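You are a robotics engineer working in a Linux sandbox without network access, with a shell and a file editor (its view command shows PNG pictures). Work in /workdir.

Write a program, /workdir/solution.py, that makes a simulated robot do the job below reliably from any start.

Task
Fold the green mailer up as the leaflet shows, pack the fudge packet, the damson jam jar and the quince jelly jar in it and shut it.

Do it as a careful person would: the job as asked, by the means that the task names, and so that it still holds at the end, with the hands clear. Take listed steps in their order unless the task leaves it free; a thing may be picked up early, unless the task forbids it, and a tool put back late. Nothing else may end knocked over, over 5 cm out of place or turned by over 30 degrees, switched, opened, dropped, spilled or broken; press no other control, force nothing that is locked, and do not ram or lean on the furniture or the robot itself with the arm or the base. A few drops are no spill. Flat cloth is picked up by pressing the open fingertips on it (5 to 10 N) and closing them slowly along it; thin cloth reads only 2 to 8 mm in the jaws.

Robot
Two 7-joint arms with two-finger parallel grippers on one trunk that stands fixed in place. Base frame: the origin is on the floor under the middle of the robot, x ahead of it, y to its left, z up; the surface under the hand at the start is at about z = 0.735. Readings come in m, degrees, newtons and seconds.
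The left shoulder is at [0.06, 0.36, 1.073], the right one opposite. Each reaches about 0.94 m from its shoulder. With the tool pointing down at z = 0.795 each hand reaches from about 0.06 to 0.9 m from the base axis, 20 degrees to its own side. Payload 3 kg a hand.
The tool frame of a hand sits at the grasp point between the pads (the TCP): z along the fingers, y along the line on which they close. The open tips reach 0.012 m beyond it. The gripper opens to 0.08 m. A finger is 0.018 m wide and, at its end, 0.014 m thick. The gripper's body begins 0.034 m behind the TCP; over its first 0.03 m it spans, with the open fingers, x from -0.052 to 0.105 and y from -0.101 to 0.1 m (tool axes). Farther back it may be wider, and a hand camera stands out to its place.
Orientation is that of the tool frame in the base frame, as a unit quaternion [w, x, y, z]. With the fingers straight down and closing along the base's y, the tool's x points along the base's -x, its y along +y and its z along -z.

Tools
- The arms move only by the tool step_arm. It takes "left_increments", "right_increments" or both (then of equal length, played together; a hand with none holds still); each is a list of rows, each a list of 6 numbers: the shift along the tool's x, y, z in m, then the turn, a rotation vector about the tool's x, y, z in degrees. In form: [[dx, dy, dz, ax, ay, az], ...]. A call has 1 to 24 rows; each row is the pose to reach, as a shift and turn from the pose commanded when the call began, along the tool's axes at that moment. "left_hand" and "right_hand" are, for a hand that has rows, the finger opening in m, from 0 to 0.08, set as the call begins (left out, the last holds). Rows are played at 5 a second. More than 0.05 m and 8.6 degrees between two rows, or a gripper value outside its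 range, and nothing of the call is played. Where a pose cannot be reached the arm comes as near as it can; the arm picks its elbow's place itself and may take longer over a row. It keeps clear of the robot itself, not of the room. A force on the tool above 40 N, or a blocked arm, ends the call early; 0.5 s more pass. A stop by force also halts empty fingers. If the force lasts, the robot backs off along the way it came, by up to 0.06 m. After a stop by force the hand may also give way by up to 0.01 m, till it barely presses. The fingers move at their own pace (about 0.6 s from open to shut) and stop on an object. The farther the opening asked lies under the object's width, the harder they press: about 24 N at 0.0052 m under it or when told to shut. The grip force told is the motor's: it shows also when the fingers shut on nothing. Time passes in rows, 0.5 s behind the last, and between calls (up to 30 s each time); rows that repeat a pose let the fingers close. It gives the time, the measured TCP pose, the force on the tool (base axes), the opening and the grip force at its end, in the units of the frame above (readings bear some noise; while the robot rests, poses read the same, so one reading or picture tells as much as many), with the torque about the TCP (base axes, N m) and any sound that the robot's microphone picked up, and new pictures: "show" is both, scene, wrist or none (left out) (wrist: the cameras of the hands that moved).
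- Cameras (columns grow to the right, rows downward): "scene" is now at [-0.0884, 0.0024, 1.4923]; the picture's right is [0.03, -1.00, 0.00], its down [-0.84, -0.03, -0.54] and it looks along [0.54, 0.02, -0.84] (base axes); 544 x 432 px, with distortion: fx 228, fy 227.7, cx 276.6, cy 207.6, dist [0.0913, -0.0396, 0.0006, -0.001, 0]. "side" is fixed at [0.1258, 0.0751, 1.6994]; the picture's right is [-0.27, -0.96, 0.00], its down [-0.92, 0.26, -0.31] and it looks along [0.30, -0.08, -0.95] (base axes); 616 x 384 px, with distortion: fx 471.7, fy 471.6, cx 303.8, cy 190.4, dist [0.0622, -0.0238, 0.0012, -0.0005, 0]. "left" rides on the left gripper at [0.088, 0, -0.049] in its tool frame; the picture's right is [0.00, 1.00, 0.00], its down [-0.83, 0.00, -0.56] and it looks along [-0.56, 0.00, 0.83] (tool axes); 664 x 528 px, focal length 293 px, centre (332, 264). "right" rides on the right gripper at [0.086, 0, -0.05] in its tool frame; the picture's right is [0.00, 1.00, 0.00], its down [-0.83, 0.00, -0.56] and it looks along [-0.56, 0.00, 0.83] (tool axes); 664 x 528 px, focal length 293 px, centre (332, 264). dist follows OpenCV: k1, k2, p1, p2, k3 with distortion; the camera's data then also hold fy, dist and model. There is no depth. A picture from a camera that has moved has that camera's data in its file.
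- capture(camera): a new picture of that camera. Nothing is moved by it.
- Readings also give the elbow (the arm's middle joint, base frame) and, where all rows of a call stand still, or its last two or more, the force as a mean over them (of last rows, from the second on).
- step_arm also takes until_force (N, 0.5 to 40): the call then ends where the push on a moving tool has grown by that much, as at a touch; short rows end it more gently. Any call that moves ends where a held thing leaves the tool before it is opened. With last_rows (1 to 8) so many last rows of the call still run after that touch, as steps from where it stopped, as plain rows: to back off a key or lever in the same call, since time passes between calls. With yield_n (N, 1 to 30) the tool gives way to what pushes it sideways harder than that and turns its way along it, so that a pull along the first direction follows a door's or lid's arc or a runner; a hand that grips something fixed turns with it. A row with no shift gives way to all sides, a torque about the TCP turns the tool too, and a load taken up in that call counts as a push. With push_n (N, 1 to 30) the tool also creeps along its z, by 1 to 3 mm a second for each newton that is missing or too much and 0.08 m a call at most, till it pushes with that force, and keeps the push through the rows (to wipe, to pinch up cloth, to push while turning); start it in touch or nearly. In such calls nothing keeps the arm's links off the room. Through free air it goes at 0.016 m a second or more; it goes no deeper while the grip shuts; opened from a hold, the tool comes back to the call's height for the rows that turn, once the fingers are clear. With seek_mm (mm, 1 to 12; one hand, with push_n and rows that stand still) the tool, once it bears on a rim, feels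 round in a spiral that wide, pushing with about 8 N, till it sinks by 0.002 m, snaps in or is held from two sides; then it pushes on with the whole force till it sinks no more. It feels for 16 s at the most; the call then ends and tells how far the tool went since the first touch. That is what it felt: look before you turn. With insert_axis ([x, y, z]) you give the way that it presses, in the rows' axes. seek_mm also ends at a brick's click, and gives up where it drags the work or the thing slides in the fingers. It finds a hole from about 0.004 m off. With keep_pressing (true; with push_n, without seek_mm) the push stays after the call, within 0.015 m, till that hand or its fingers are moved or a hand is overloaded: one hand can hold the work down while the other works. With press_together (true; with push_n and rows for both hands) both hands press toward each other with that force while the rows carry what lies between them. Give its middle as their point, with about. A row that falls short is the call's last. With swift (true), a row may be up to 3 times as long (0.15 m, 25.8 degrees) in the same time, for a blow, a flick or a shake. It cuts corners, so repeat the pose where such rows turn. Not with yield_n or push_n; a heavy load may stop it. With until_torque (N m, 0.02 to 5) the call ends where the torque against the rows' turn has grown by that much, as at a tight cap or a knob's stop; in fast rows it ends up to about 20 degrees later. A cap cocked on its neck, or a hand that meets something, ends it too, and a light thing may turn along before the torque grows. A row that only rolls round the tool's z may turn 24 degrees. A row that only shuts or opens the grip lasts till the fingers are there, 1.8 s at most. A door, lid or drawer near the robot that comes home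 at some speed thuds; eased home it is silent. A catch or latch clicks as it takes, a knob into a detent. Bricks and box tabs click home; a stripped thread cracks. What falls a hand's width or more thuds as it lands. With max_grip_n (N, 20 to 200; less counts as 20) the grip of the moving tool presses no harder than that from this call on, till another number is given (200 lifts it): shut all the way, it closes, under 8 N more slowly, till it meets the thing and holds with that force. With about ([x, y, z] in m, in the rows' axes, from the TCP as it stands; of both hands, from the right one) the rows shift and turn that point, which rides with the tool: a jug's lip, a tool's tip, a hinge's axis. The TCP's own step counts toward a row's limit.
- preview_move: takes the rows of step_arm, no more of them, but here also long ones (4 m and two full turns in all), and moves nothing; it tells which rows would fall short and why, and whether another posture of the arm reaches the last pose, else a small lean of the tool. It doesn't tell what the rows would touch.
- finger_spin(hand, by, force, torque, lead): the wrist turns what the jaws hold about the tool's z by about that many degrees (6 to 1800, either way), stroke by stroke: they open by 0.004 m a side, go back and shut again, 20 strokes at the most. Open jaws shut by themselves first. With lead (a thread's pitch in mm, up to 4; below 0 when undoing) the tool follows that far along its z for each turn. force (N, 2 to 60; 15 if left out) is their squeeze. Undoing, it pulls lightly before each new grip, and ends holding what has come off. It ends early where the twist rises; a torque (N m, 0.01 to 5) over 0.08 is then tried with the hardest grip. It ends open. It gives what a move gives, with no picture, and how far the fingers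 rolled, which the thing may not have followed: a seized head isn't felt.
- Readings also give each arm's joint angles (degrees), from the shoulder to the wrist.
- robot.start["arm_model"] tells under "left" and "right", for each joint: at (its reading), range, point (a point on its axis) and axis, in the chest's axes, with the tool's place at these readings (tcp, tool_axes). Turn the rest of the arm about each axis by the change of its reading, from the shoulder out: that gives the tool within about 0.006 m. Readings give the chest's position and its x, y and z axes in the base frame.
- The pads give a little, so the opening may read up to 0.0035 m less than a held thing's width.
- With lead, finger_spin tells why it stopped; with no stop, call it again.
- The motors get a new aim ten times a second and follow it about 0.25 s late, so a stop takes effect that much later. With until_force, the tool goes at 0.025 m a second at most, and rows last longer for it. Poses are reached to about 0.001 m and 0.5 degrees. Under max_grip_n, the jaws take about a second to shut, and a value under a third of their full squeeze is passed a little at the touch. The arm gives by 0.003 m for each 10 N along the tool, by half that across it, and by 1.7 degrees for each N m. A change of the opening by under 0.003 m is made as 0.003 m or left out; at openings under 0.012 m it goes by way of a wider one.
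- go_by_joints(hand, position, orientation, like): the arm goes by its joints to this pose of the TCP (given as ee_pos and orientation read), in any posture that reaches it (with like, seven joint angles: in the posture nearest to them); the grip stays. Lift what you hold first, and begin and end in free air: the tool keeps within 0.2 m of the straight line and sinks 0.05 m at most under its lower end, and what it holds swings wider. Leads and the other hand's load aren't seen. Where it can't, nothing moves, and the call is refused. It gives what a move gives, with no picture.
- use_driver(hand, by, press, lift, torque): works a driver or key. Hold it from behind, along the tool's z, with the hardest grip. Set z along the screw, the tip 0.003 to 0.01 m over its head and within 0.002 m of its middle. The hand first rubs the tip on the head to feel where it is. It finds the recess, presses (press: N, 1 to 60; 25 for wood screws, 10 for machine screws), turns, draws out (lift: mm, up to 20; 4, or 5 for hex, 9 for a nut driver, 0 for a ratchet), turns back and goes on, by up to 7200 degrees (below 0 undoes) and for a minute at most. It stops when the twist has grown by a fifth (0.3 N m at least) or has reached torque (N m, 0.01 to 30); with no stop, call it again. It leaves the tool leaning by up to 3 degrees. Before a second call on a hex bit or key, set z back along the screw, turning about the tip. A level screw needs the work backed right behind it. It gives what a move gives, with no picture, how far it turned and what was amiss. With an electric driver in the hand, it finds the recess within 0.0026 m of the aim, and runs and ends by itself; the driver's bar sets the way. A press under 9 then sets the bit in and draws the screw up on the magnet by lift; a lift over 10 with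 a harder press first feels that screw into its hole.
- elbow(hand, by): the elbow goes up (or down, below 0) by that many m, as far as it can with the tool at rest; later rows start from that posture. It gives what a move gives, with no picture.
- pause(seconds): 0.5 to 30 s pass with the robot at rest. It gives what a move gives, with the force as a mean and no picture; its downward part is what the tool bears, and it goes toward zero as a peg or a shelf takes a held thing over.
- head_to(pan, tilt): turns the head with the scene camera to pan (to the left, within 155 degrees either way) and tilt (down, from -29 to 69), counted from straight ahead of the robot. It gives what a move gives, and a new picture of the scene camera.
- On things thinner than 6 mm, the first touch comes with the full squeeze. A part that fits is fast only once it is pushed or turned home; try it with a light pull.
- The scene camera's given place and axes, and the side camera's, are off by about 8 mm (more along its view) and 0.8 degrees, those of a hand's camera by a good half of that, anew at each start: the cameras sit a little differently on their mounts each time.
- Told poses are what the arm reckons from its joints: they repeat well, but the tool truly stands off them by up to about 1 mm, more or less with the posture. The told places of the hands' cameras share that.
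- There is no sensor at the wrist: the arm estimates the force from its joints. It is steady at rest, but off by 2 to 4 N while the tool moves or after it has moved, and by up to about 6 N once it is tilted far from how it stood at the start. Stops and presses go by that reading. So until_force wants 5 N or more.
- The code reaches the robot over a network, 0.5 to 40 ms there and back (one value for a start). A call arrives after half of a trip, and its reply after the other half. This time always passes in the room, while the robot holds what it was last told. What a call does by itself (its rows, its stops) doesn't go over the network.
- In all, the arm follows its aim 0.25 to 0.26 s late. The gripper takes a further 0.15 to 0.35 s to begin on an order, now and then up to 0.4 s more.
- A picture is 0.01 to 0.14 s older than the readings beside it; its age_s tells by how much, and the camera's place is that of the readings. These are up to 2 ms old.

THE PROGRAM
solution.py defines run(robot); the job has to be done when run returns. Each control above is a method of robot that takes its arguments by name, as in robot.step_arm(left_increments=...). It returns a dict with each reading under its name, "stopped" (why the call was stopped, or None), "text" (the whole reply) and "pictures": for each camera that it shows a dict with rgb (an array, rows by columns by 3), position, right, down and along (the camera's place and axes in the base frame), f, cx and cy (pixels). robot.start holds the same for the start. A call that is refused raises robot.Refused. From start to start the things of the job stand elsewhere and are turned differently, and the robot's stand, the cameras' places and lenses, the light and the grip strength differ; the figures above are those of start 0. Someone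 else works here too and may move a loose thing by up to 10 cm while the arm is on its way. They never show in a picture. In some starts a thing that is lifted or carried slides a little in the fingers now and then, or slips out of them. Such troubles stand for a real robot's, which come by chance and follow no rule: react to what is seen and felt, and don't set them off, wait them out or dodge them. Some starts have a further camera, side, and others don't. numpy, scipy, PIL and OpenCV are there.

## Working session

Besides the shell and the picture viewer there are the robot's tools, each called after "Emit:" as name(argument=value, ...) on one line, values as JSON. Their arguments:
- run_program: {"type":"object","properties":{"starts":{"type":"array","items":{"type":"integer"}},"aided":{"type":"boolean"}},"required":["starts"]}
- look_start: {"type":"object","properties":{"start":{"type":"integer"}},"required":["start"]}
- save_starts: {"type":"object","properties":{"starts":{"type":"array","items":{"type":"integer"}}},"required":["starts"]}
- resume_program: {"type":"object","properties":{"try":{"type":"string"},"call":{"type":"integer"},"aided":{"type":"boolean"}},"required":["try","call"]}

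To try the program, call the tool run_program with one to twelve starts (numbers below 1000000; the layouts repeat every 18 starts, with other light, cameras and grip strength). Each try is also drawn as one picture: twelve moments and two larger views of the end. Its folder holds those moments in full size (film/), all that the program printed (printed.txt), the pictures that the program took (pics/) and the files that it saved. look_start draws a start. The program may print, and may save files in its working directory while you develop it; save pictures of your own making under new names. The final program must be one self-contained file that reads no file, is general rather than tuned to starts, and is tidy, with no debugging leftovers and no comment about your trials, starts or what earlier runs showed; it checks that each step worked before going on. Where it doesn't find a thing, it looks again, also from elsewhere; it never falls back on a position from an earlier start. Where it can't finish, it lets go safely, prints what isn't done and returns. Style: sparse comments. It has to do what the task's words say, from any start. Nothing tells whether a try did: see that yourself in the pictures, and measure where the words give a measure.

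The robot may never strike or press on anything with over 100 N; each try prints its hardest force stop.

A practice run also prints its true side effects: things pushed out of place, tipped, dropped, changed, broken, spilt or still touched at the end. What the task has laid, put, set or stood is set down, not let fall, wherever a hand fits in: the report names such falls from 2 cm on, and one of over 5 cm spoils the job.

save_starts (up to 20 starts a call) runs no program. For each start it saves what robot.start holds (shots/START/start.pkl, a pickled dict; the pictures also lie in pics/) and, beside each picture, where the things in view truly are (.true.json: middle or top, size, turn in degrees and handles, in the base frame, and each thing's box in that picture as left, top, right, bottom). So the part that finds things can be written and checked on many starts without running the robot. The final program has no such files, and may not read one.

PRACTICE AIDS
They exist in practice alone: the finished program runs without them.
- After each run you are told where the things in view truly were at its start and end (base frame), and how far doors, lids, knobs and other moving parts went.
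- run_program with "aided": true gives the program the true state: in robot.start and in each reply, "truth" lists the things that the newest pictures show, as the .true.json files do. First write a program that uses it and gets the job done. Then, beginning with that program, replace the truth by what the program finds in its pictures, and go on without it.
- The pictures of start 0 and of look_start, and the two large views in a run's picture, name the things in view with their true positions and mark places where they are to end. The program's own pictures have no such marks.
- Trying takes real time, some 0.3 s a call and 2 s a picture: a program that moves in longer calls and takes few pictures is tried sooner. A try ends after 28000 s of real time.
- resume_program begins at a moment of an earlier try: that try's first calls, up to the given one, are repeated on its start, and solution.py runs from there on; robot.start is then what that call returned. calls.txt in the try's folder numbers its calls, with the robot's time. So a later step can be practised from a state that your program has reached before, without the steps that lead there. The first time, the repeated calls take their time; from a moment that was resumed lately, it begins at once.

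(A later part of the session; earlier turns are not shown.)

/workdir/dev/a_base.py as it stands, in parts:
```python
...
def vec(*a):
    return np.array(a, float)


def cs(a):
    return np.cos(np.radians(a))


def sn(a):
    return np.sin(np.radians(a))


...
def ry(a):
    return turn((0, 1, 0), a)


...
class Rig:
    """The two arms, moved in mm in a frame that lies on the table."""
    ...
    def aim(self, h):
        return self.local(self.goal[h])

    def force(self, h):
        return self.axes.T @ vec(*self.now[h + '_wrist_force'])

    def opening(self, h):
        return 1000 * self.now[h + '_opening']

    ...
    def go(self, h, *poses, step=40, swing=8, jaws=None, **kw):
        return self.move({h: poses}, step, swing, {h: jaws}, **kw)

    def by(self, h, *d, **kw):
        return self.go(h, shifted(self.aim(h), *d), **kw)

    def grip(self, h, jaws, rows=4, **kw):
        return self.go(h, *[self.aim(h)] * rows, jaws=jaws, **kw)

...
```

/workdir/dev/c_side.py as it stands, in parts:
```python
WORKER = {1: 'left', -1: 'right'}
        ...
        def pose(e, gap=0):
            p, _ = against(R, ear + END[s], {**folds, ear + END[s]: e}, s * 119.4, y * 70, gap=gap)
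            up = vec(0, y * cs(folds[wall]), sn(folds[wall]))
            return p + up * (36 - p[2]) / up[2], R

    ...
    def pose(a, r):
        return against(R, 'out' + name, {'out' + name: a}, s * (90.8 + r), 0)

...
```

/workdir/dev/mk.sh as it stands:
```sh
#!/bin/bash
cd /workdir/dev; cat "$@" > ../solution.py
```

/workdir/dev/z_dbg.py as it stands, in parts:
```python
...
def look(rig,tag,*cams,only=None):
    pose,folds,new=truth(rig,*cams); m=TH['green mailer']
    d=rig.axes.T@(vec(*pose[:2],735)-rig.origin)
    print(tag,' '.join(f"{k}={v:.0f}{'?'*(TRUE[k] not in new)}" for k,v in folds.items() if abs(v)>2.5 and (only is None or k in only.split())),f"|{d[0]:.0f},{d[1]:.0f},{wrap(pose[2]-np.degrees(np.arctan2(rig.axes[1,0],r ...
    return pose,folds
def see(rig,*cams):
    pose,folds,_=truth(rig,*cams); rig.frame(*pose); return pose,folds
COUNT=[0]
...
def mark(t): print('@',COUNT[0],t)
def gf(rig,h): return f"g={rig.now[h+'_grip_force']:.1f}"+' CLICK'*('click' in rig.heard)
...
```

```bash
cd /workdir/runs; for d in 031_start13 035_start13; do echo == $d; cut -c1-150 $d/printed.txt | grep -B9 -A3 -i click; done; grep -n -A8 "def st\|tabX" 038_start13/solution.py | head -40
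```

```text
== 031_start13
0 front=70.7 feL=89.3 beL=1.4 outL=89.6 topL=71.9 inL=107.1 | base [ 0. -1.  2.] 87.0 0 
up front=70.7 feL=89.3 beL=1.4 outL=89.6 topL=71.9 inL=107.1 | base [ 0. -2.  2.] 87.0 0 
view front=70.8 feL=89.3 beL=1.4? outL=89.6 topL=71.9 inL=107.1 | base [ 0. -2.  2.] 87.0 0 
p r p=[-86.9  -0.1  79.8] err=[ 0.1 -0.1  1.5] F=[-1.8  0.5  5.1] o=0.0 q=[ 32  20  -4 138   4  23  28]
   front=70.8 feL=89.2 beL=1.4 outL=89.5 topL=74.2 inL=104.9 | base [ 0. -2.  1.] 87.0 0 
p r p=[-86.9  -0.1  79.3] err=[ 0.1 -0.1  4. ] F=[-3.1  2.1 10.2] o=0.0 q=[ 32  20  -4 137   4  23  28]
   front=70.7 feL=89.2 beL=1.4 outL=89.4 topL=77.7 inL=101.5 | base [ 0. -2.  1.] 87.0 0 
p r p=[-86.6   0.   78.9] err=[0.4 0.  6.6] F=[-3.3  4.4 17.5] o=0.0 q=[ 32  20  -4 137   4  23  28]
   front=70.6 feL=89.4 beL=1.4 outL=89.4 topL=80.2 inL=99.1 | base [ 0. -2.  1.] 87.0 0 
  MSG heard: click
p r p=[-86.3  -0.1  78.8] err=[ 0.7 -0.1  9.5] F=[-3.7  6.  22.5] o=0.0 q=[ 32  20  -4 137   4  23  28]
   front=70.5 feL=90.0 beL=1.4 outL=89.6 topL=80.7 inL=98.5 | base [ 0. -2.  2.] 87.0 0 
p r p=[-86.2  -0.1  78.6] err=[ 0.8 -0.1 12.3] F=[-5.2  8.4 29.8] o=0.0 q=[ 32  20  -4 137   4  23  28]
== 035_start13
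0 tabX=71.12 z=4.35 top=72.6 out=89.1 [-82.6   1.3  37.7] [ 0.1 -0.2 -0.3] 0.0187
(-86, 25) tabX=82.34 z=2.98 top=70.2 out=89.8 [-93.3  -0.1  38. ] [ 6.5 -0.5 -1. ] 0.0186
(-88.5, 25) tabX=84.49 z=3.02 top=69.4 out=89.9 [-94.6  -0.7  37.6] [ 8.2 -0.1 -0.2] 0.0188
(-91, 25) tabX=84.61 z=3.04 top=69.1 out=90.0 [-95.9  -0.7  38.3] [10.3 -0.8 -0.3] 0.0191
(-91, 18) tabX=84.49 z=3.04 top=69.2 out=89.9 [-96.   -1.   34.3] [10.7  0.2  7.2] 0.0192
(-90, 15) tabX=84.47 z=2.97 top=69.8 out=89.9 [-95.7  -1.1  33.9] [ 6.5  3.4 15.3] 0.0187
(-86, 13) tabX=84.44 z=2.89 top=70.5 out=89.9 [-94.3  -1.9  33.8] [ 0.3  2.  18.3] 0.0184
(-82, 12) tabX=84.43 z=2.85 top=70.9 out=89.9 [-92.   -2.3  33.9] [-6.2  3.  22.1] 0.0181
  MSG heard: click
STOP stopped in row 5 (right hand): the force on the tool passed its limit at 48 N (the reading
(-79, 11) tabX=83.27 z=0.44 top=92.0 out=89.6 [-90.1  -2.2  31.8] [-1.5  0.5  1.8] 0.0176
off tabX=83.27 z=0.44 top=92.0 out=89.6 [-86.5  -0.2  99.8] [-0.6 -0.8 -0.2] 0.0296
100:    return f"tabX={90.83+63.02*cs(o)+6.78*cs(t)+63.9*cs(i):.2f} z={1.5+63.02*sn(o)+6.78*sn(t)+63.9*sn(i):.2f} top={a['top'+n]} out={o} front={a['front']} c={(b.M.T@(A(b.th['green mailer']['centre'])-b.c)*1000).round()} {b.th['green mailer']['yaw']}"
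101-def run(robot):
102-    b=Bot(robot); b.c=A([.507,-.044,.735]); b.M=rz(86.5); b.brave=1
103-    R=hand(90); X=-86.3
104:    def st(t): b.note(robot.capture(camera='right')); print(t,tab(b),b.pose('right')[0].round(1),b.F('right').round(1),b.last['right_opening'],b.last['right_grip_force'])
105-    b.go('right',[([X,0,25+TIP],R)]*5,op=14); st('14')
106-    w=9
107-    while w<26:
108-        w+=2; o=b.go('right',[([X,0,25+TIP],hand(90+w))],da=1)
109-        if o['right_grip_force']>4.5: break
110-    st(w)
111-    b.grip('left',40); b.by('left',[30,0,80]); st('H off')
112-    b.go('right',[([X,0,15+TIP],hand(90+w))],ds=1); st('press')
```

```bash
cd /workdir/dev; cat > m7.py <<'E'
ONLY='front back lid flap outL topL inL'
def run(robot):
    rig=Rig(robot); COUNT[0]=242; s=-1; A,B=WORKER[s],WORKER[-s]; _,f=see(rig,"left","right","scene")
    def st(t):
        h=' | '.join(l for l in rig.heard.split('\n') if l and not l.startswith(('time','left_','right_','chest','head','left joints','right joints','stops so','truth')))[:200]
        _,f=look(rig,t,'left','right','scene',only=ONLY); o=f['outL']; t=o+f['topL']; i=t+f['inL']
        print(f"   tab={90.83+63.02*cs(o)+6.78*cs(t)+63.9*cs(i):.2f},{1.5+63.02*sn(o)+6.78*sn(t)+63.9*sn(i):.2f}",gf(rig,A),f"My={(rig.axes.T@rig.now[A+'_moment'])[1]:.2f}",rig.pose(A)[0].round(),rig.force(A).round(),round(rig.opening(A),1),h)
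    rig.by(A,0,3,-4,step=2)
    rig.grip(A,26,5)
    p,R=rig.aim(A); piv=vec(-11,-49,64)
    def un(a): Q=ry(s*a); rig.go(A,(piv+Q@(p-piv)+vec(-1.5,0,0),Q@R),step=1,swing=1); st(f'a{a}')
    un(2.3)
    mark('down')
    rig.grip(A,12.5,6); st('j12.5')
    un(3.3)
    rig.grip(A,9,6); st('j9')
    rig.grip(A,12.5,6); st('j12.5')
    rig.by(A,0,0,-2); st('more')
E
./mk.sh a_base.py z_dbg.py b_flat.py c_side.py m7.py
```

```text
(no output)
```

Emit:
resume_program(try="074_start4", call=242, aided=true)

```text
start 4: the program crashed; ended at 415 s after 18 calls; force stops 1, the hardest at 51 N; side effects: treat fudge broken; treat box left side is still touched; treat box left inner is still touched; treat box left roll is still touched; picture: runs/078_start4/film.png
truly, at the start (base frame, m): green mailer middle [0.458, 0.042, 0.736], turned 40.0 degrees; fudge packet middle [0.344, -0.242, 0.744], turned 117.0 degrees; green mailer inside top [0.455, 0.046, 0.738], turned 40.0 degrees; damson jam jar middle [0.414, 0.286, 0.755], turned -87.0 degrees; quince jelly jar middle [0.563, 0.285, 0.755], turned -8.0 degrees; green mailer left front ear middle [0.424, -0.088, 0.736], turned to -0.0 degrees (shut 90.0, open 0.0); green mailer left outer wall middle [0.363, -0.036, 0.736], turned to -0.0 degrees (shut 90.0, open 0.0); green mailer left wall top middle [0.336, -0.058, 0.736], turned to -0.0 degrees (shut 90.0, open 0.0); green mailer left inner wall middle [0.31, -0.079, 0.736], turned to -0.0 degrees (shut 90.0, open 0.0); green mailer front wall middle [0.509, -0.019, 0.736], turned to 0.0 degrees (shut 90.0, open 0.0); green mailer right inner wall middle [0.605, 0.164, 0.736], turned to -0.0 degrees (shut 90.0, open 0.0); green mailer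 left back ear middle [0.324, 0.034, 0.736], turned to 0.0 degrees (shut 90.0, open 0.0); green mailer right wall top middle [0.579, 0.143, 0.736], turned to -0.0 degrees (shut 90.0, open 0.0); green mailer right lid wing middle [0.435, 0.23, 0.736], turned to 0.0 degrees (shut 90.0, open 0.0); green mailer right back ear middle [0.491, 0.173, 0.736], turned to 0.0 degrees (shut 90.0, open 0.0); green mailer back wall middle [0.406, 0.105, 0.736], turned to -0.0 degrees (shut 90.0, open 0.0)
truly, at the end (base frame, m): green mailer middle [0.475, 0.002, 0.737], turned 87.0 degrees; fudge packet middle [0.42, -0.44, 0.744], turned -180.0 degrees; damson jam jar middle [0.381, 0.47, 0.755], turned -87.0 degrees; quince jelly jar middle [0.5, 0.47, 0.755], turned -8.0 degrees; green mailer left front ear middle [0.497, -0.086, 0.767], turned to 89.9 degrees (shut 90.0, open 0.0); green mailer left inner wall middle [0.47, -0.082, 0.772], turned to 112.2 degrees (shut 90.0, open 0.0); green mailer left outer wall middle [0.47, -0.088, 0.769], turned to 90.4 degrees (shut 90.0, open 0.0); green mailer right lid wing middle [0.435, 0.107, 0.847], turned to 1.1 degrees (shut 90.0, open 0.0); green mailer left wall top middle [0.47, -0.085, 0.801], turned to 67.8 degrees (shut 90.0, open 0.0); green mailer right inner wall middle [0.484, 0.145, 0.823], turned to 1.1 degrees (shut 90.0, open 0.0); green mailer right wall top middle [0.482, 0.128, 0.793], turned to 0.1 degrees (shut 90.0, open 0.0); green mailer front wall middle [0.524, 0.0, 0.768], turned to 90.7 degrees (shut 90.0, open 0.0); green mailer lid middle [0.429, 0.005, 0.848], turned to 0.6 degrees (shut 90.0, open 0.0); green mailer left lid wing middle [0.423, -0.097, 0.847], turned to 0.0 degrees (shut 90.0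, open 0.0); green mailer tuck flap middle [0.431, 0.005, 0.923], turned to 0.1 degrees (shut 90.0, open 0.0); green mailer right outer wall middle [0.481, 0.11, 0.764], turned to 58.3 degrees (shut 90.0, open 0.0)
truly, parts that move: green mailer left front ear turns from 90 (shut) to 0 (open) degrees: -0 at the start, -0 to 92 on the way, 89.9 at the end; green mailer left outer wall turns from 90 (shut) to 0 (open) degrees: -0 at the start, -0 to 90.4 on the way, 90.4 at the end; green mailer left wall top turns from 90 (shut) to 0 (open) degrees: -0 at the start, -0 to 69.7 on the way, 67.8 at the end; green mailer left inner wall turns from 90 (shut) to 0 (open) degrees: -0 at the start, -0 to 112.2 on the way, 112.2 at the end; green mailer front wall turns from 90 (shut) to 0 (open) degrees: 0 at the start, 0 to 91.2 on the way, 90.7 at the end; green mailer right inner wall turns from 90 (shut) to 0 (open) degrees: -0 at the start, -0 to 1.1 on the way, 1.1 at the end; green mailer left back ear turns from 90 (shut) to 0 (open) degrees: 0 at the start, 0 to 90 on the way, 89.9 at the end; green mailer right wall top turns from 90 (shut) to 0 (open) degrees: -0 at the start, -0 to 0.1 on the way, 0.1 at the end
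a2.3 front=90 lid=6 outL=89 topL=69 inL=97 back=91 |0,0,-0.3 
   tab=68.81,5.50 g=0.1 My=-0.28 [-85. -21.  41.] [ 4. -5. 24.] 25.7 
@ 251 down
j12.5 front=91 lid=4 outL=90 topL=70 inL=106 back=91 |1,-2,-1.4 
   tab=79.90,3.07 g=6.8 My=-0.35 [-85. -21.  41.] [ 3. -4. 24.] 13.6 
a3.3 front=90 lid=4 outL=90 topL=70 inL=106 back=92 |1,-2,-1.5 
   tab=79.89,3.08 g=6.9 My=0.16 [-86. -21.  41.] [ 0. -2. 29.] 13.6 
  MSG stopped in row 1 (right hand): the force on the tool passed its limit at 51 N (the readings are from after the stop); the commanded pose is now the measured one
  l p=[ 97 11 136] F=[0 0 1] o=56 q=[ 34  8  -5 144  84  35 -135]
  r p=[-86 -22 41] F=[-1 1 4] o=9 q=[  6  35  24 120  -6  47 -143]
Traceback (most recent call last):
  File "solution.py", line 536, in run
    rig.grip(A,9,6); st('j9')
    ~~~~~~~~^^^^^^^
  File "solution.py", line 195, in grip
    return self.go(h, *[self.aim(h)] * rows, jaws=jaws, **kw)
           ~~~~~~~^^^^^^^^^^^^^^^^^^^^^^^^^^^^^^^^^^^^^^^^^^^
  File "solution.py", line 189, in go
    return self.move({h: poses}, step, swing, {h: jaws}, **kw)
           ~~~~~~~~~^^^^^^^^^^^^^^^^^^^^^^^^^^^^^^^^^^^^^^^^^^
  File "solution.py", line 180, in move
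    raise Trouble('the arm met something')
<run_path>.Trouble: the arm met something
```

```bash
cd /workdir/dev; cat > m7.py <<'E'
ONLY='front back lid flap outL topL inL'
def run(robot):
    rig=Rig(robot); COUNT[0]=242; s=-1; A,B=WORKER[s],WORKER[-s]; _,f=see(rig,"left","right","scene")
    def st(t):
        h=' | '.join(l for l in rig.heard.split('\n') if l and not l.startswith(('time','left_','right_','chest','head','left joints','right joints','stops so','truth')))[:200]
        _,f=look(rig,t,'left','right','scene',only=ONLY); o=f['outL']; t=o+f['topL']; i=t+f['inL']
        print(f"   t={rig.now['time']} tab={90.83+63.02*cs(o)+6.78*cs(t)+63.9*cs(i):.2f},{1.5+63.02*sn(o)+6.78*sn(t)+63.9*sn(i):.2f}",gf(rig,A),f"My={(rig.axes.T@rig.now[A+'_moment'])[1]:.2f}",rig.pose(A)[0].round(),rig.force(A).round(),round(rig.opening(A),1),h)
    rig.by(A,0,3,-2,step=2)
    rig.grip(A,26,5)
    p,R=rig.aim(A); piv=vec(-11,-49,64)
    def un(a): Q=ry(s*a); rig.go(A,(piv+Q@(p-piv)+vec(-1.5,0,0),Q@R),step=1,swing=1); st(f'a{a}')
    un(3.3)
    mark('down')
    rig.grip(A,0,1,max_grip_n=20); st('shut')
    rig.grip(A,13,1); st('j13')
    rig.by(A,0,0,-2); st('more')
E
./mk.sh a_base.py z_dbg.py b_flat.py c_side.py m7.py
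```

```text
(no output)
```

Emit:
resume_program(try="074_start4", call=242, aided=true)

```text
start 4: the program ran to its end; ended at 415 s after 21 calls; force stops 0; side effects: treat fudge broken; treat box lid is still touched; treat box left side is still touched; treat box left inner is still touched; treat box left roll is still touched; picture: runs/079_start4/film.png
truly, at the start (base frame, m): green mailer middle [0.458, 0.042, 0.736], turned 40.0 degrees; fudge packet middle [0.344, -0.242, 0.744], turned 117.0 degrees; green mailer inside top [0.455, 0.046, 0.738], turned 40.0 degrees; damson jam jar middle [0.414, 0.286, 0.755], turned -87.0 degrees; quince jelly jar middle [0.563, 0.285, 0.755], turned -8.0 degrees; green mailer left front ear middle [0.424, -0.088, 0.736], turned to -0.0 degrees (shut 90.0, open 0.0); green mailer left outer wall middle [0.363, -0.036, 0.736], turned to -0.0 degrees (shut 90.0, open 0.0); green mailer left wall top middle [0.336, -0.058, 0.736], turned to -0.0 degrees (shut 90.0, open 0.0); green mailer left inner wall middle [0.31, -0.079, 0.736], turned to -0.0 degrees (shut 90.0, open 0.0); green mailer front wall middle [0.509, -0.019, 0.736], turned to 0.0 degrees (shut 90.0, open 0.0); green mailer right inner wall middle [0.605, 0.164, 0.736], turned to -0.0 degrees (shut 90.0, open 0.0); green mailer left back ear middle [0.324, 0.034, 0.736], turned to 0.0 degrees (shut 90.0, open 0.0); green mailer right wall top middle [0.579, 0.143, 0.736], turned to -0.0 degrees (shut 90.0, open 0.0); green mailer right lid wing middle [0.435, 0.23, 0.736], turned to 0.0 degrees (shut 90.0, open 0.0); green mailer right back ear middle [0.491, 0.173, 0.736], turned to 0.0 degrees (shut 90.0, open 0.0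); green mailer back wall middle [0.406, 0.105, 0.736], turned to -0.0 degrees (shut 90.0, open 0.0)
truly, at the end (base frame, m): green mailer middle [0.481, 0.003, 0.737], turned 82.0 degrees; fudge packet middle [0.42, -0.44, 0.744], turned -180.0 degrees; damson jam jar middle [0.381, 0.47, 0.755], turned -87.0 degrees; quince jelly jar middle [0.5, 0.47, 0.755], turned -8.0 degrees; green mailer left front ear middle [0.504, -0.089, 0.771], turned to 89.5 degrees (shut 90.0, open 0.0); green mailer left inner wall middle [0.47, -0.079, 0.773], turned to 114.8 degrees (shut 90.0, open 0.0); green mailer left outer wall middle [0.469, -0.087, 0.769], turned to 90.0 degrees (shut 90.0, open 0.0); green mailer left wall top middle [0.47, -0.084, 0.802], turned to 60.8 degrees (shut 90.0, open 0.0); green mailer right lid wing middle [0.434, 0.113, 0.847], turned to 1.2 degrees (shut 90.0, open 0.0); green mailer left back ear middle [0.437, -0.08, 0.77], turned to 89.5 degrees (shut 90.0, open 0.0); green mailer right inner wall middle [0.502, 0.145, 0.823], turned to 1.0 degrees (shut 90.0, open 0.0); green mailer front wall middle [0.537, -0.005, 0.767], turned to 76.1 degrees (shut 90.0, open 0.0); green mailer lid middle [0.419, 0.011, 0.847], turned to 1.7 degrees (shut 90.0, open 0.0); green mailer right wall top middle [0.499, 0.127, 0.794], turned to 0.1 degrees (shut 90.0, open 0.0); green mailer right back ear middle [0.462, 0.097, 0.77], turned to 81.6 degrees (shut 90.0, open 0.0); green mailer tuck flap middle [0.411, 0.012, 0.922], turned to 0.1 degrees (shut 90.0, open 0.0)
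truly, parts that move: green mailer left front ear turns from 90 (shut) to 0 (open) degrees: -0 at the start, -0 to 89.5 on the way, 89.5 at the end; green mailer left outer wall turns from 90 (shut) to 0 (open) degrees: -0 at the start, -0 to 90 on the way, 90 at the end; green mailer left wall top turns from 90 (shut) to 0 (open) degrees: -0 at the start, -0 to 75.4 on the way, 60.8 at the end; green mailer left inner wall turns from 90 (shut) to 0 (open) degrees: -0 at the start, -0 to 114.9 on the way, 114.8 at the end; green mailer front wall turns from 90 (shut) to 0 (open) degrees: 0 at the start, 0 to 91.2 on the way, 76.1 at the end; green mailer right inner wall turns from 90 (shut) to 0 (open) degrees: -0 at the start, -0 to 1.1 on the way, 1 at the end; green mailer left back ear turns from 90 (shut) to 0 (open) degrees: 0 at the start, 0 to 89.5 on the way, 89.5 at the end; green mailer right wall top turns from 90 (shut) to 0 (open) degrees: -0 at the start, -0 to 0.1 on the way, 0.1 at the end
a3.3 front=90 lid=6 outL=89 topL=75 inL=90 back=90 |0,-0,-0.3 
   t=410.5 tab=68.01,4.93 g=0.0 My=-0.30 [-84. -20.  40.] [ 1. -3. 21.] 25.7 
@ 251 down
shut front=91 lid=5 outL=89 topL=75 inL=96 back=91 |0,-1,-1.1 
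   t=412.1 tab=74.96,3.22 g=20.2 My=-0.06 [-85. -20.  40.] [ 1. -2. 22.] 17.0 
j13 front=76 outL=90 topL=60 inL=115 back=82 |3,-14,-9.1 t1
   t=414.4 tab=79.49,4.22 g=2.9 My=0.05 [-85. -20.  42.] [-1.  0.  3.] 13.5 
more front=76 outL=90 topL=61 inL=115 back=82 |4,-14,-9.5 t1
   t=415.1 tab=80.01,4.12 g=2.8 My=0.22 [-85. -20.  42.] [ 1.  1. 30.] 13.4
```

```bash
cd /workdir/dev; ls; cat a_base.py
```

```text
a_base.py
b_flat.py
c_side.py
e1.py
e10.py
e11.py
e12.py
e2.py
e3.py
e4.py
e5.py
e6.py
e7.py
e8.py
e9.py
geo.py
kin.py
last.sh
lay.py
lib0.py
lib1.py
m1.py
m2.py
m3.py
m4.py
m5.py
m6.py
m7.py
mk.sh
rect.py
t1.py
t2.py
t3.py
t4.py
t5.py
t6.py
t7.py
t8.py
t9.py
top.py
z_dbg.py
import numpy as np
import cv2
from scipy.optimize import least_squares
from scipy.spatial.transform import Rotation

TIP = 12.3
DOWN = np.diag([-1.0, 1.0, -1.0])
HANDS = ('left', 'right')
SIGN = {'left': 1, 'right': -1}
# Corners of the gripper's body, plug and camera in the tool frame.
BULK = np.array([(x, s * y, z) for s in (-1, 1) for x, y, z in (
    (-20, 100, -34), (20, 100, -34), (-32, 100, -92), (32, 100, -92), (-52, 17, -40), (72, 16, -36), (108, 16, -36))])


class Trouble(Exception):
    """A step did not come out as planned."""


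def vec(*a):
    return np.array(a, float)


def cs(a):
    return np.cos(np.radians(a))


def sn(a):
    return np.sin(np.radians(a))


def wrap(a, period=360):
    return (a + period / 2) % period - period / 2


def turn(axis, a):
    x, y, z = axis
    k = np.array([[0, -z, y], [z, 0, -x], [-y, x, 0.0]])
    return np.eye(3) + sn(a) * k + (1 - cs(a)) * k @ k


def rx(a):
    return turn((1, 0, 0), a)


def ry(a):
    return turn((0, 1, 0), a)


def rz(a):
    return turn((0, 0, 1), a)


def hand(camera, toward=0, lean=0):
    """Fingers down, camera at one azimuth, the wrist leaning toward another."""
    return turn((-sn(toward), cs(toward), 0), lean) @ rz(camera - 180) @ DOWN


def at(R, point, x=0, y=0):
    """The pose that puts the point x, y of the fingertips' end face there."""
    return np.asarray(point, float) - R @ vec(x, y, TIP), R


def shifted(pose, *d):
    return pose[0] + vec(*d), pose[1]


# The mailer's own frame, in mm: x along the base, y toward the lid.
HINGES = {'front': ('base', (0, -49), (-1, 0)), 'back': ('base', (0, 49), (1, 0)),
          'lid': ('back', (0, 112), (1, 0)), 'flap': ('lid', (0, 206.6), (1, 0))}
for _end, _s in (('L', -1), ('R', 1)):
    for _name, _parent, _x in (('fear', 'front', 87.4), ('bear', 'back', 87.4), ('out', 'base', 90.8),
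                               ('top', 'out' + _end, 153.8), ('in', 'top' + _end, 160.6), ('wing', 'lid', 79.6)):
        HINGES[_name + _end] = (_parent, (_s * _x, 0), (0, -_s))


def panel(name, folds):
    if name == 'base':
        return np.eye(3), vec(0, 0, 1.5)
    parent, point, axis = HINGES[name]
    R, t = panel(parent, folds)
    Q, point = turn((*axis, 0), folds.get(name, 0)), vec(*point, 0)
    return R @ Q, t + R @ (point - Q @ point)


def on(name, folds, x, y, z=0):
    """Where a point of the flat blank is once the card is folded."""
    R, t = panel(name, folds)
    return R @ vec(x, y, z) + t


def against(R, name, folds, x, y, face=-1, gap=0):
    """The pose in which the shut fingertips touch a panel's outer (-1) or inner face."""
    normal = panel(name, folds)[0][:, 2] * face
    off = 1.5 + gap + 9 * abs(normal @ R[:, 0]) + 14 * abs(normal @ R[:, 1])
    return at(R, on(name, folds, x, y) + normal * off)


class Rig:
    """The two arms, moved in mm in a frame that lies on the table."""

    def __init__(self, robot):
        self.robot, self.now = robot, robot.start
        self.origin, self.axes = vec(0, 0, 735), np.eye(3)
        self.goal = {h: self.measured(h) for h in HANDS}
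        self.load = {}

    def call(self, name, **kw):
        reply = getattr(self.robot, name)(**kw)
        if 'left_ee_pos' in reply:
            self.now = reply
        return reply

    def frame(self, x=0, y=0, yaw=0):
        self.origin, self.axes = vec(x, y, self.origin[2]), rz(yaw)

    def measured(self, h):
        w, x, y, z = self.now[h + '_orientation']
        return 1000 * vec(*self.now[h + '_ee_pos']), Rotation.from_quat([x, y, z, w]).as_matrix()

    def local(self, pose):
        return self.axes.T @ (pose[0] - self.origin), self.axes.T @ pose[1]

    def world(self, pose):
        return self.origin + self.axes @ pose[0], self.axes @ pose[1]

    def pose(self, h):
        return self.local(self.measured(h))

    def aim(self, h):
        return self.local(self.goal[h])

    def force(self, h):
        return self.axes.T @ vec(*self.now[h + '_wrist_force'])

    def opening(self, h):
        return 1000 * self.now[h + '_opening']

    def rows(self, paths, step, swing):
        """Cuts paths with equally many poses into rows that are played together."""
        rows, last = {h: [] for h in paths}, dict(self.goal)
        for poses in zip(*paths.values()):
            ends = {h: self.world(p) for h, p in zip(paths, poses)}
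            spin = {h: Rotation.from_matrix(last[h][1].T @ R).as_rotvec() for h, (_, R) in ends.items()}
            n = max(max(np.linalg.norm(ends[h][0] - last[h][0]) / step, np.degrees(np.linalg.norm(spin[h])) / swing)
                    for h in ends)
            n = max(1, int(np.ceil(n - 1e-6)))
            for h, (p, _) in ends.items():
                p0, R0 = last[h]
                rows[h] += [(p0 + (p - p0) * i / n, R0 @ Rotation.from_rotvec(spin[h] * i / n).as_matrix())
                            for i in range(1, n + 1)]
            last.update(ends)
        return rows

    def move(self, paths, step=40, swing=8, jaws=None, strict=True, **kw):
        """Follows the paths; returns why it was stopped, if it was."""
        rows = self.rows(paths, step, swing)
        self.heard = ''
        if min((BULK @ R[2]).min() + p[2] for h in rows for p, R in rows[h]) < self.origin[2] - 1:
            raise Trouble('the hand would meet the table')
        for first in range(0, len(rows[next(iter(paths))]), 24):
            args = dict(kw)
            for h in paths:
                p0, R0 = self.goal[h]
                args[h + '_increments'] = [
                    [*map(float, R0.T @ (p - p0) / 1000), *map(float, Rotation.from_matrix(R0.T @ R).as_rotvec(degrees=True))]
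                    for p, R in rows[h][first:first + 24]]
                if first == 0 and jaws and jaws.get(h) is not None:
                    args[h + '_hand'] = jaws[h] / 1000
            reply = self.call('step_arm', **args)
            self.heard += reply['text']
            for h in paths:
                self.goal[h] = rows[h][first:first + 24][-1]
            short = 'as far as the arm can' in reply['text']
            if short or reply['stopped']:
                trace(self, reply)
                wanted, self.goal = self.goal, {h: self.measured(h) for h in HANDS}
                if short and strict:
                    raise Trouble('a pose is out of reach')
                if reply['stopped'] and 'as was asked' not in reply['stopped'] and 'left the tool' not in reply['stopped']:
                    raise Trouble('the arm met something')
                # A stop also relaxes the idle hand, which has to bear down again.
                for h in set(HANDS) - set(paths):
                    if np.linalg.norm(wanted[h][0] - self.goal[h][0]) > 1.5:
                        self.go(h, self.local(wanted[h]), step=3)
                return reply['stopped'] or 'short'
        return None

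    def go(self, h, *poses, step=40, swing=8, jaws=None, **kw):
        return self.move({h: poses}, step, swing, {h: jaws}, **kw)

    def by(self, h, *d, **kw):
        return self.go(h, shifted(self.aim(h), *d), **kw)

    def grip(self, h, jaws, rows=4, **kw):
        return self.go(h, *[self.aim(h)] * rows, jaws=jaws, **kw)

    def probe(self, h, step, most, force=4):
        """Goes on in steps until the hand bears on something; the first step has to be free."""
        way = vec(*step) / np.linalg.norm(step)
        self.by(h, *step)
        free = self.force(h)
        for _ in range(most):
            self.by(h, *step)
            print('   probe',round((free - self.force(h)) @ way,1),end='')
            if (free - self.force(h)) @ way > force:
                return self.pose(h)[0]
        raise Trouble('nothing was felt where it should be')

    def posture(self, h, pose, swivel=0):
        """Joint angles for a pose in the base frame, with the elbow up and the wrist clear of its stops."""
        model = {k: np.array(v, float) for k, v in self.robot.start['arm_model'][h].items()}
        low, high = model['range'].T
        chest, axes = 1000 * vec(*self.robot.start['chest position']), np.array(self.robot.start['chest axes']).T
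        goal, facing = axes.T @ (pose[0] - chest), axes.T @ pose[1]
        found = []
        for q5, q7 in ((0, -30), (70, -130), (-70, 60), (70, 20), (-70, -100), (130, -140), (-130, -20)):
            q = vec(0, 25, swivel, 130, q5, 40, q7)
            for _ in range(40):
                R, t, points, spins = np.eye(3), np.zeros(3), [], []
                for point, axis, a in zip(1000 * model['point'], model['axis'], q - model['at']):
                    points.append(R @ point + t)
                    spins.append(R @ axis / np.linalg.norm(axis))
                    Q = turn(spins[-1], a)
                    R, t = Q @ R, Q @ (t - points[-1]) + points[-1]
                tcp = R @ (1000 * model['tcp']) + t
                miss = np.r_[goal - tcp, 300 * Rotation.from_matrix(facing @ model['tool_axes'] @ R.T).as_rotvec()]
                if np.linalg.norm(miss) < 1:
                    cramp = np.maximum(0, 40 - np.minimum(q - low, high - q)).sum()
                    found.append((abs(q[4]) + 3 * cramp + 5 * max(0, 10 - q[5]), list(q)))
                    break
                J = np.vstack([np.cross(spins, tcp - np.array(points)).T, 300 * np.array(spins).T])
                J[:, 2] = 0
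                d = np.degrees(J.T @ np.linalg.solve(J @ J.T + 100 * np.eye(6), miss))
                q = np.clip(q + d * min(1, 20 / np.abs(d).max()), low + 3, high - 3)
        return [*map(float, min(found)[1])] if found else None

    def jump(self, h, pose, swivel=0):
        """A long way through free air, gone by the joints so that the elbow does not wander."""
        p, R = self.world(pose)
        x, y, z, w = map(float, Rotation.from_matrix(R).as_quat())
        like = self.posture(h, (p, R), swivel) or self.now[h + '_joint angles']
        try:
            reply = self.call('go_by_joints', hand=h, position=[*map(float, p / 1000)], orientation=[w, x, y, z], like=like)
        except self.robot.Refused as why:
            print('  REFUSED',why)
            return self.go(h, pose)
        self.goal[h] = self.measured(h)
        if reply['stopped']:
            trace(self, reply)
            raise Trouble('the arm met something')

    def rise(self, h, height):
        p, R = self.aim(h)
        if p[2] < height - 1:
            self.go(h, (vec(*p[:2], height), R))

    def travel(self, h, pose, height, jaws=None, swivel=0):
        """Up to that height, across, and down to the pose."""
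        self.rise(h, height)
        self.jump(h, (vec(*pose[0][:2], max(height, pose[0][2])), pose[1]), swivel)
        self.go(h, (vec(*pose[0][:2], min(max(height, pose[0][2]), pose[0][2] + 35)), pose[1]), jaws=jaws)
        self.go(h, pose, step=12)
```

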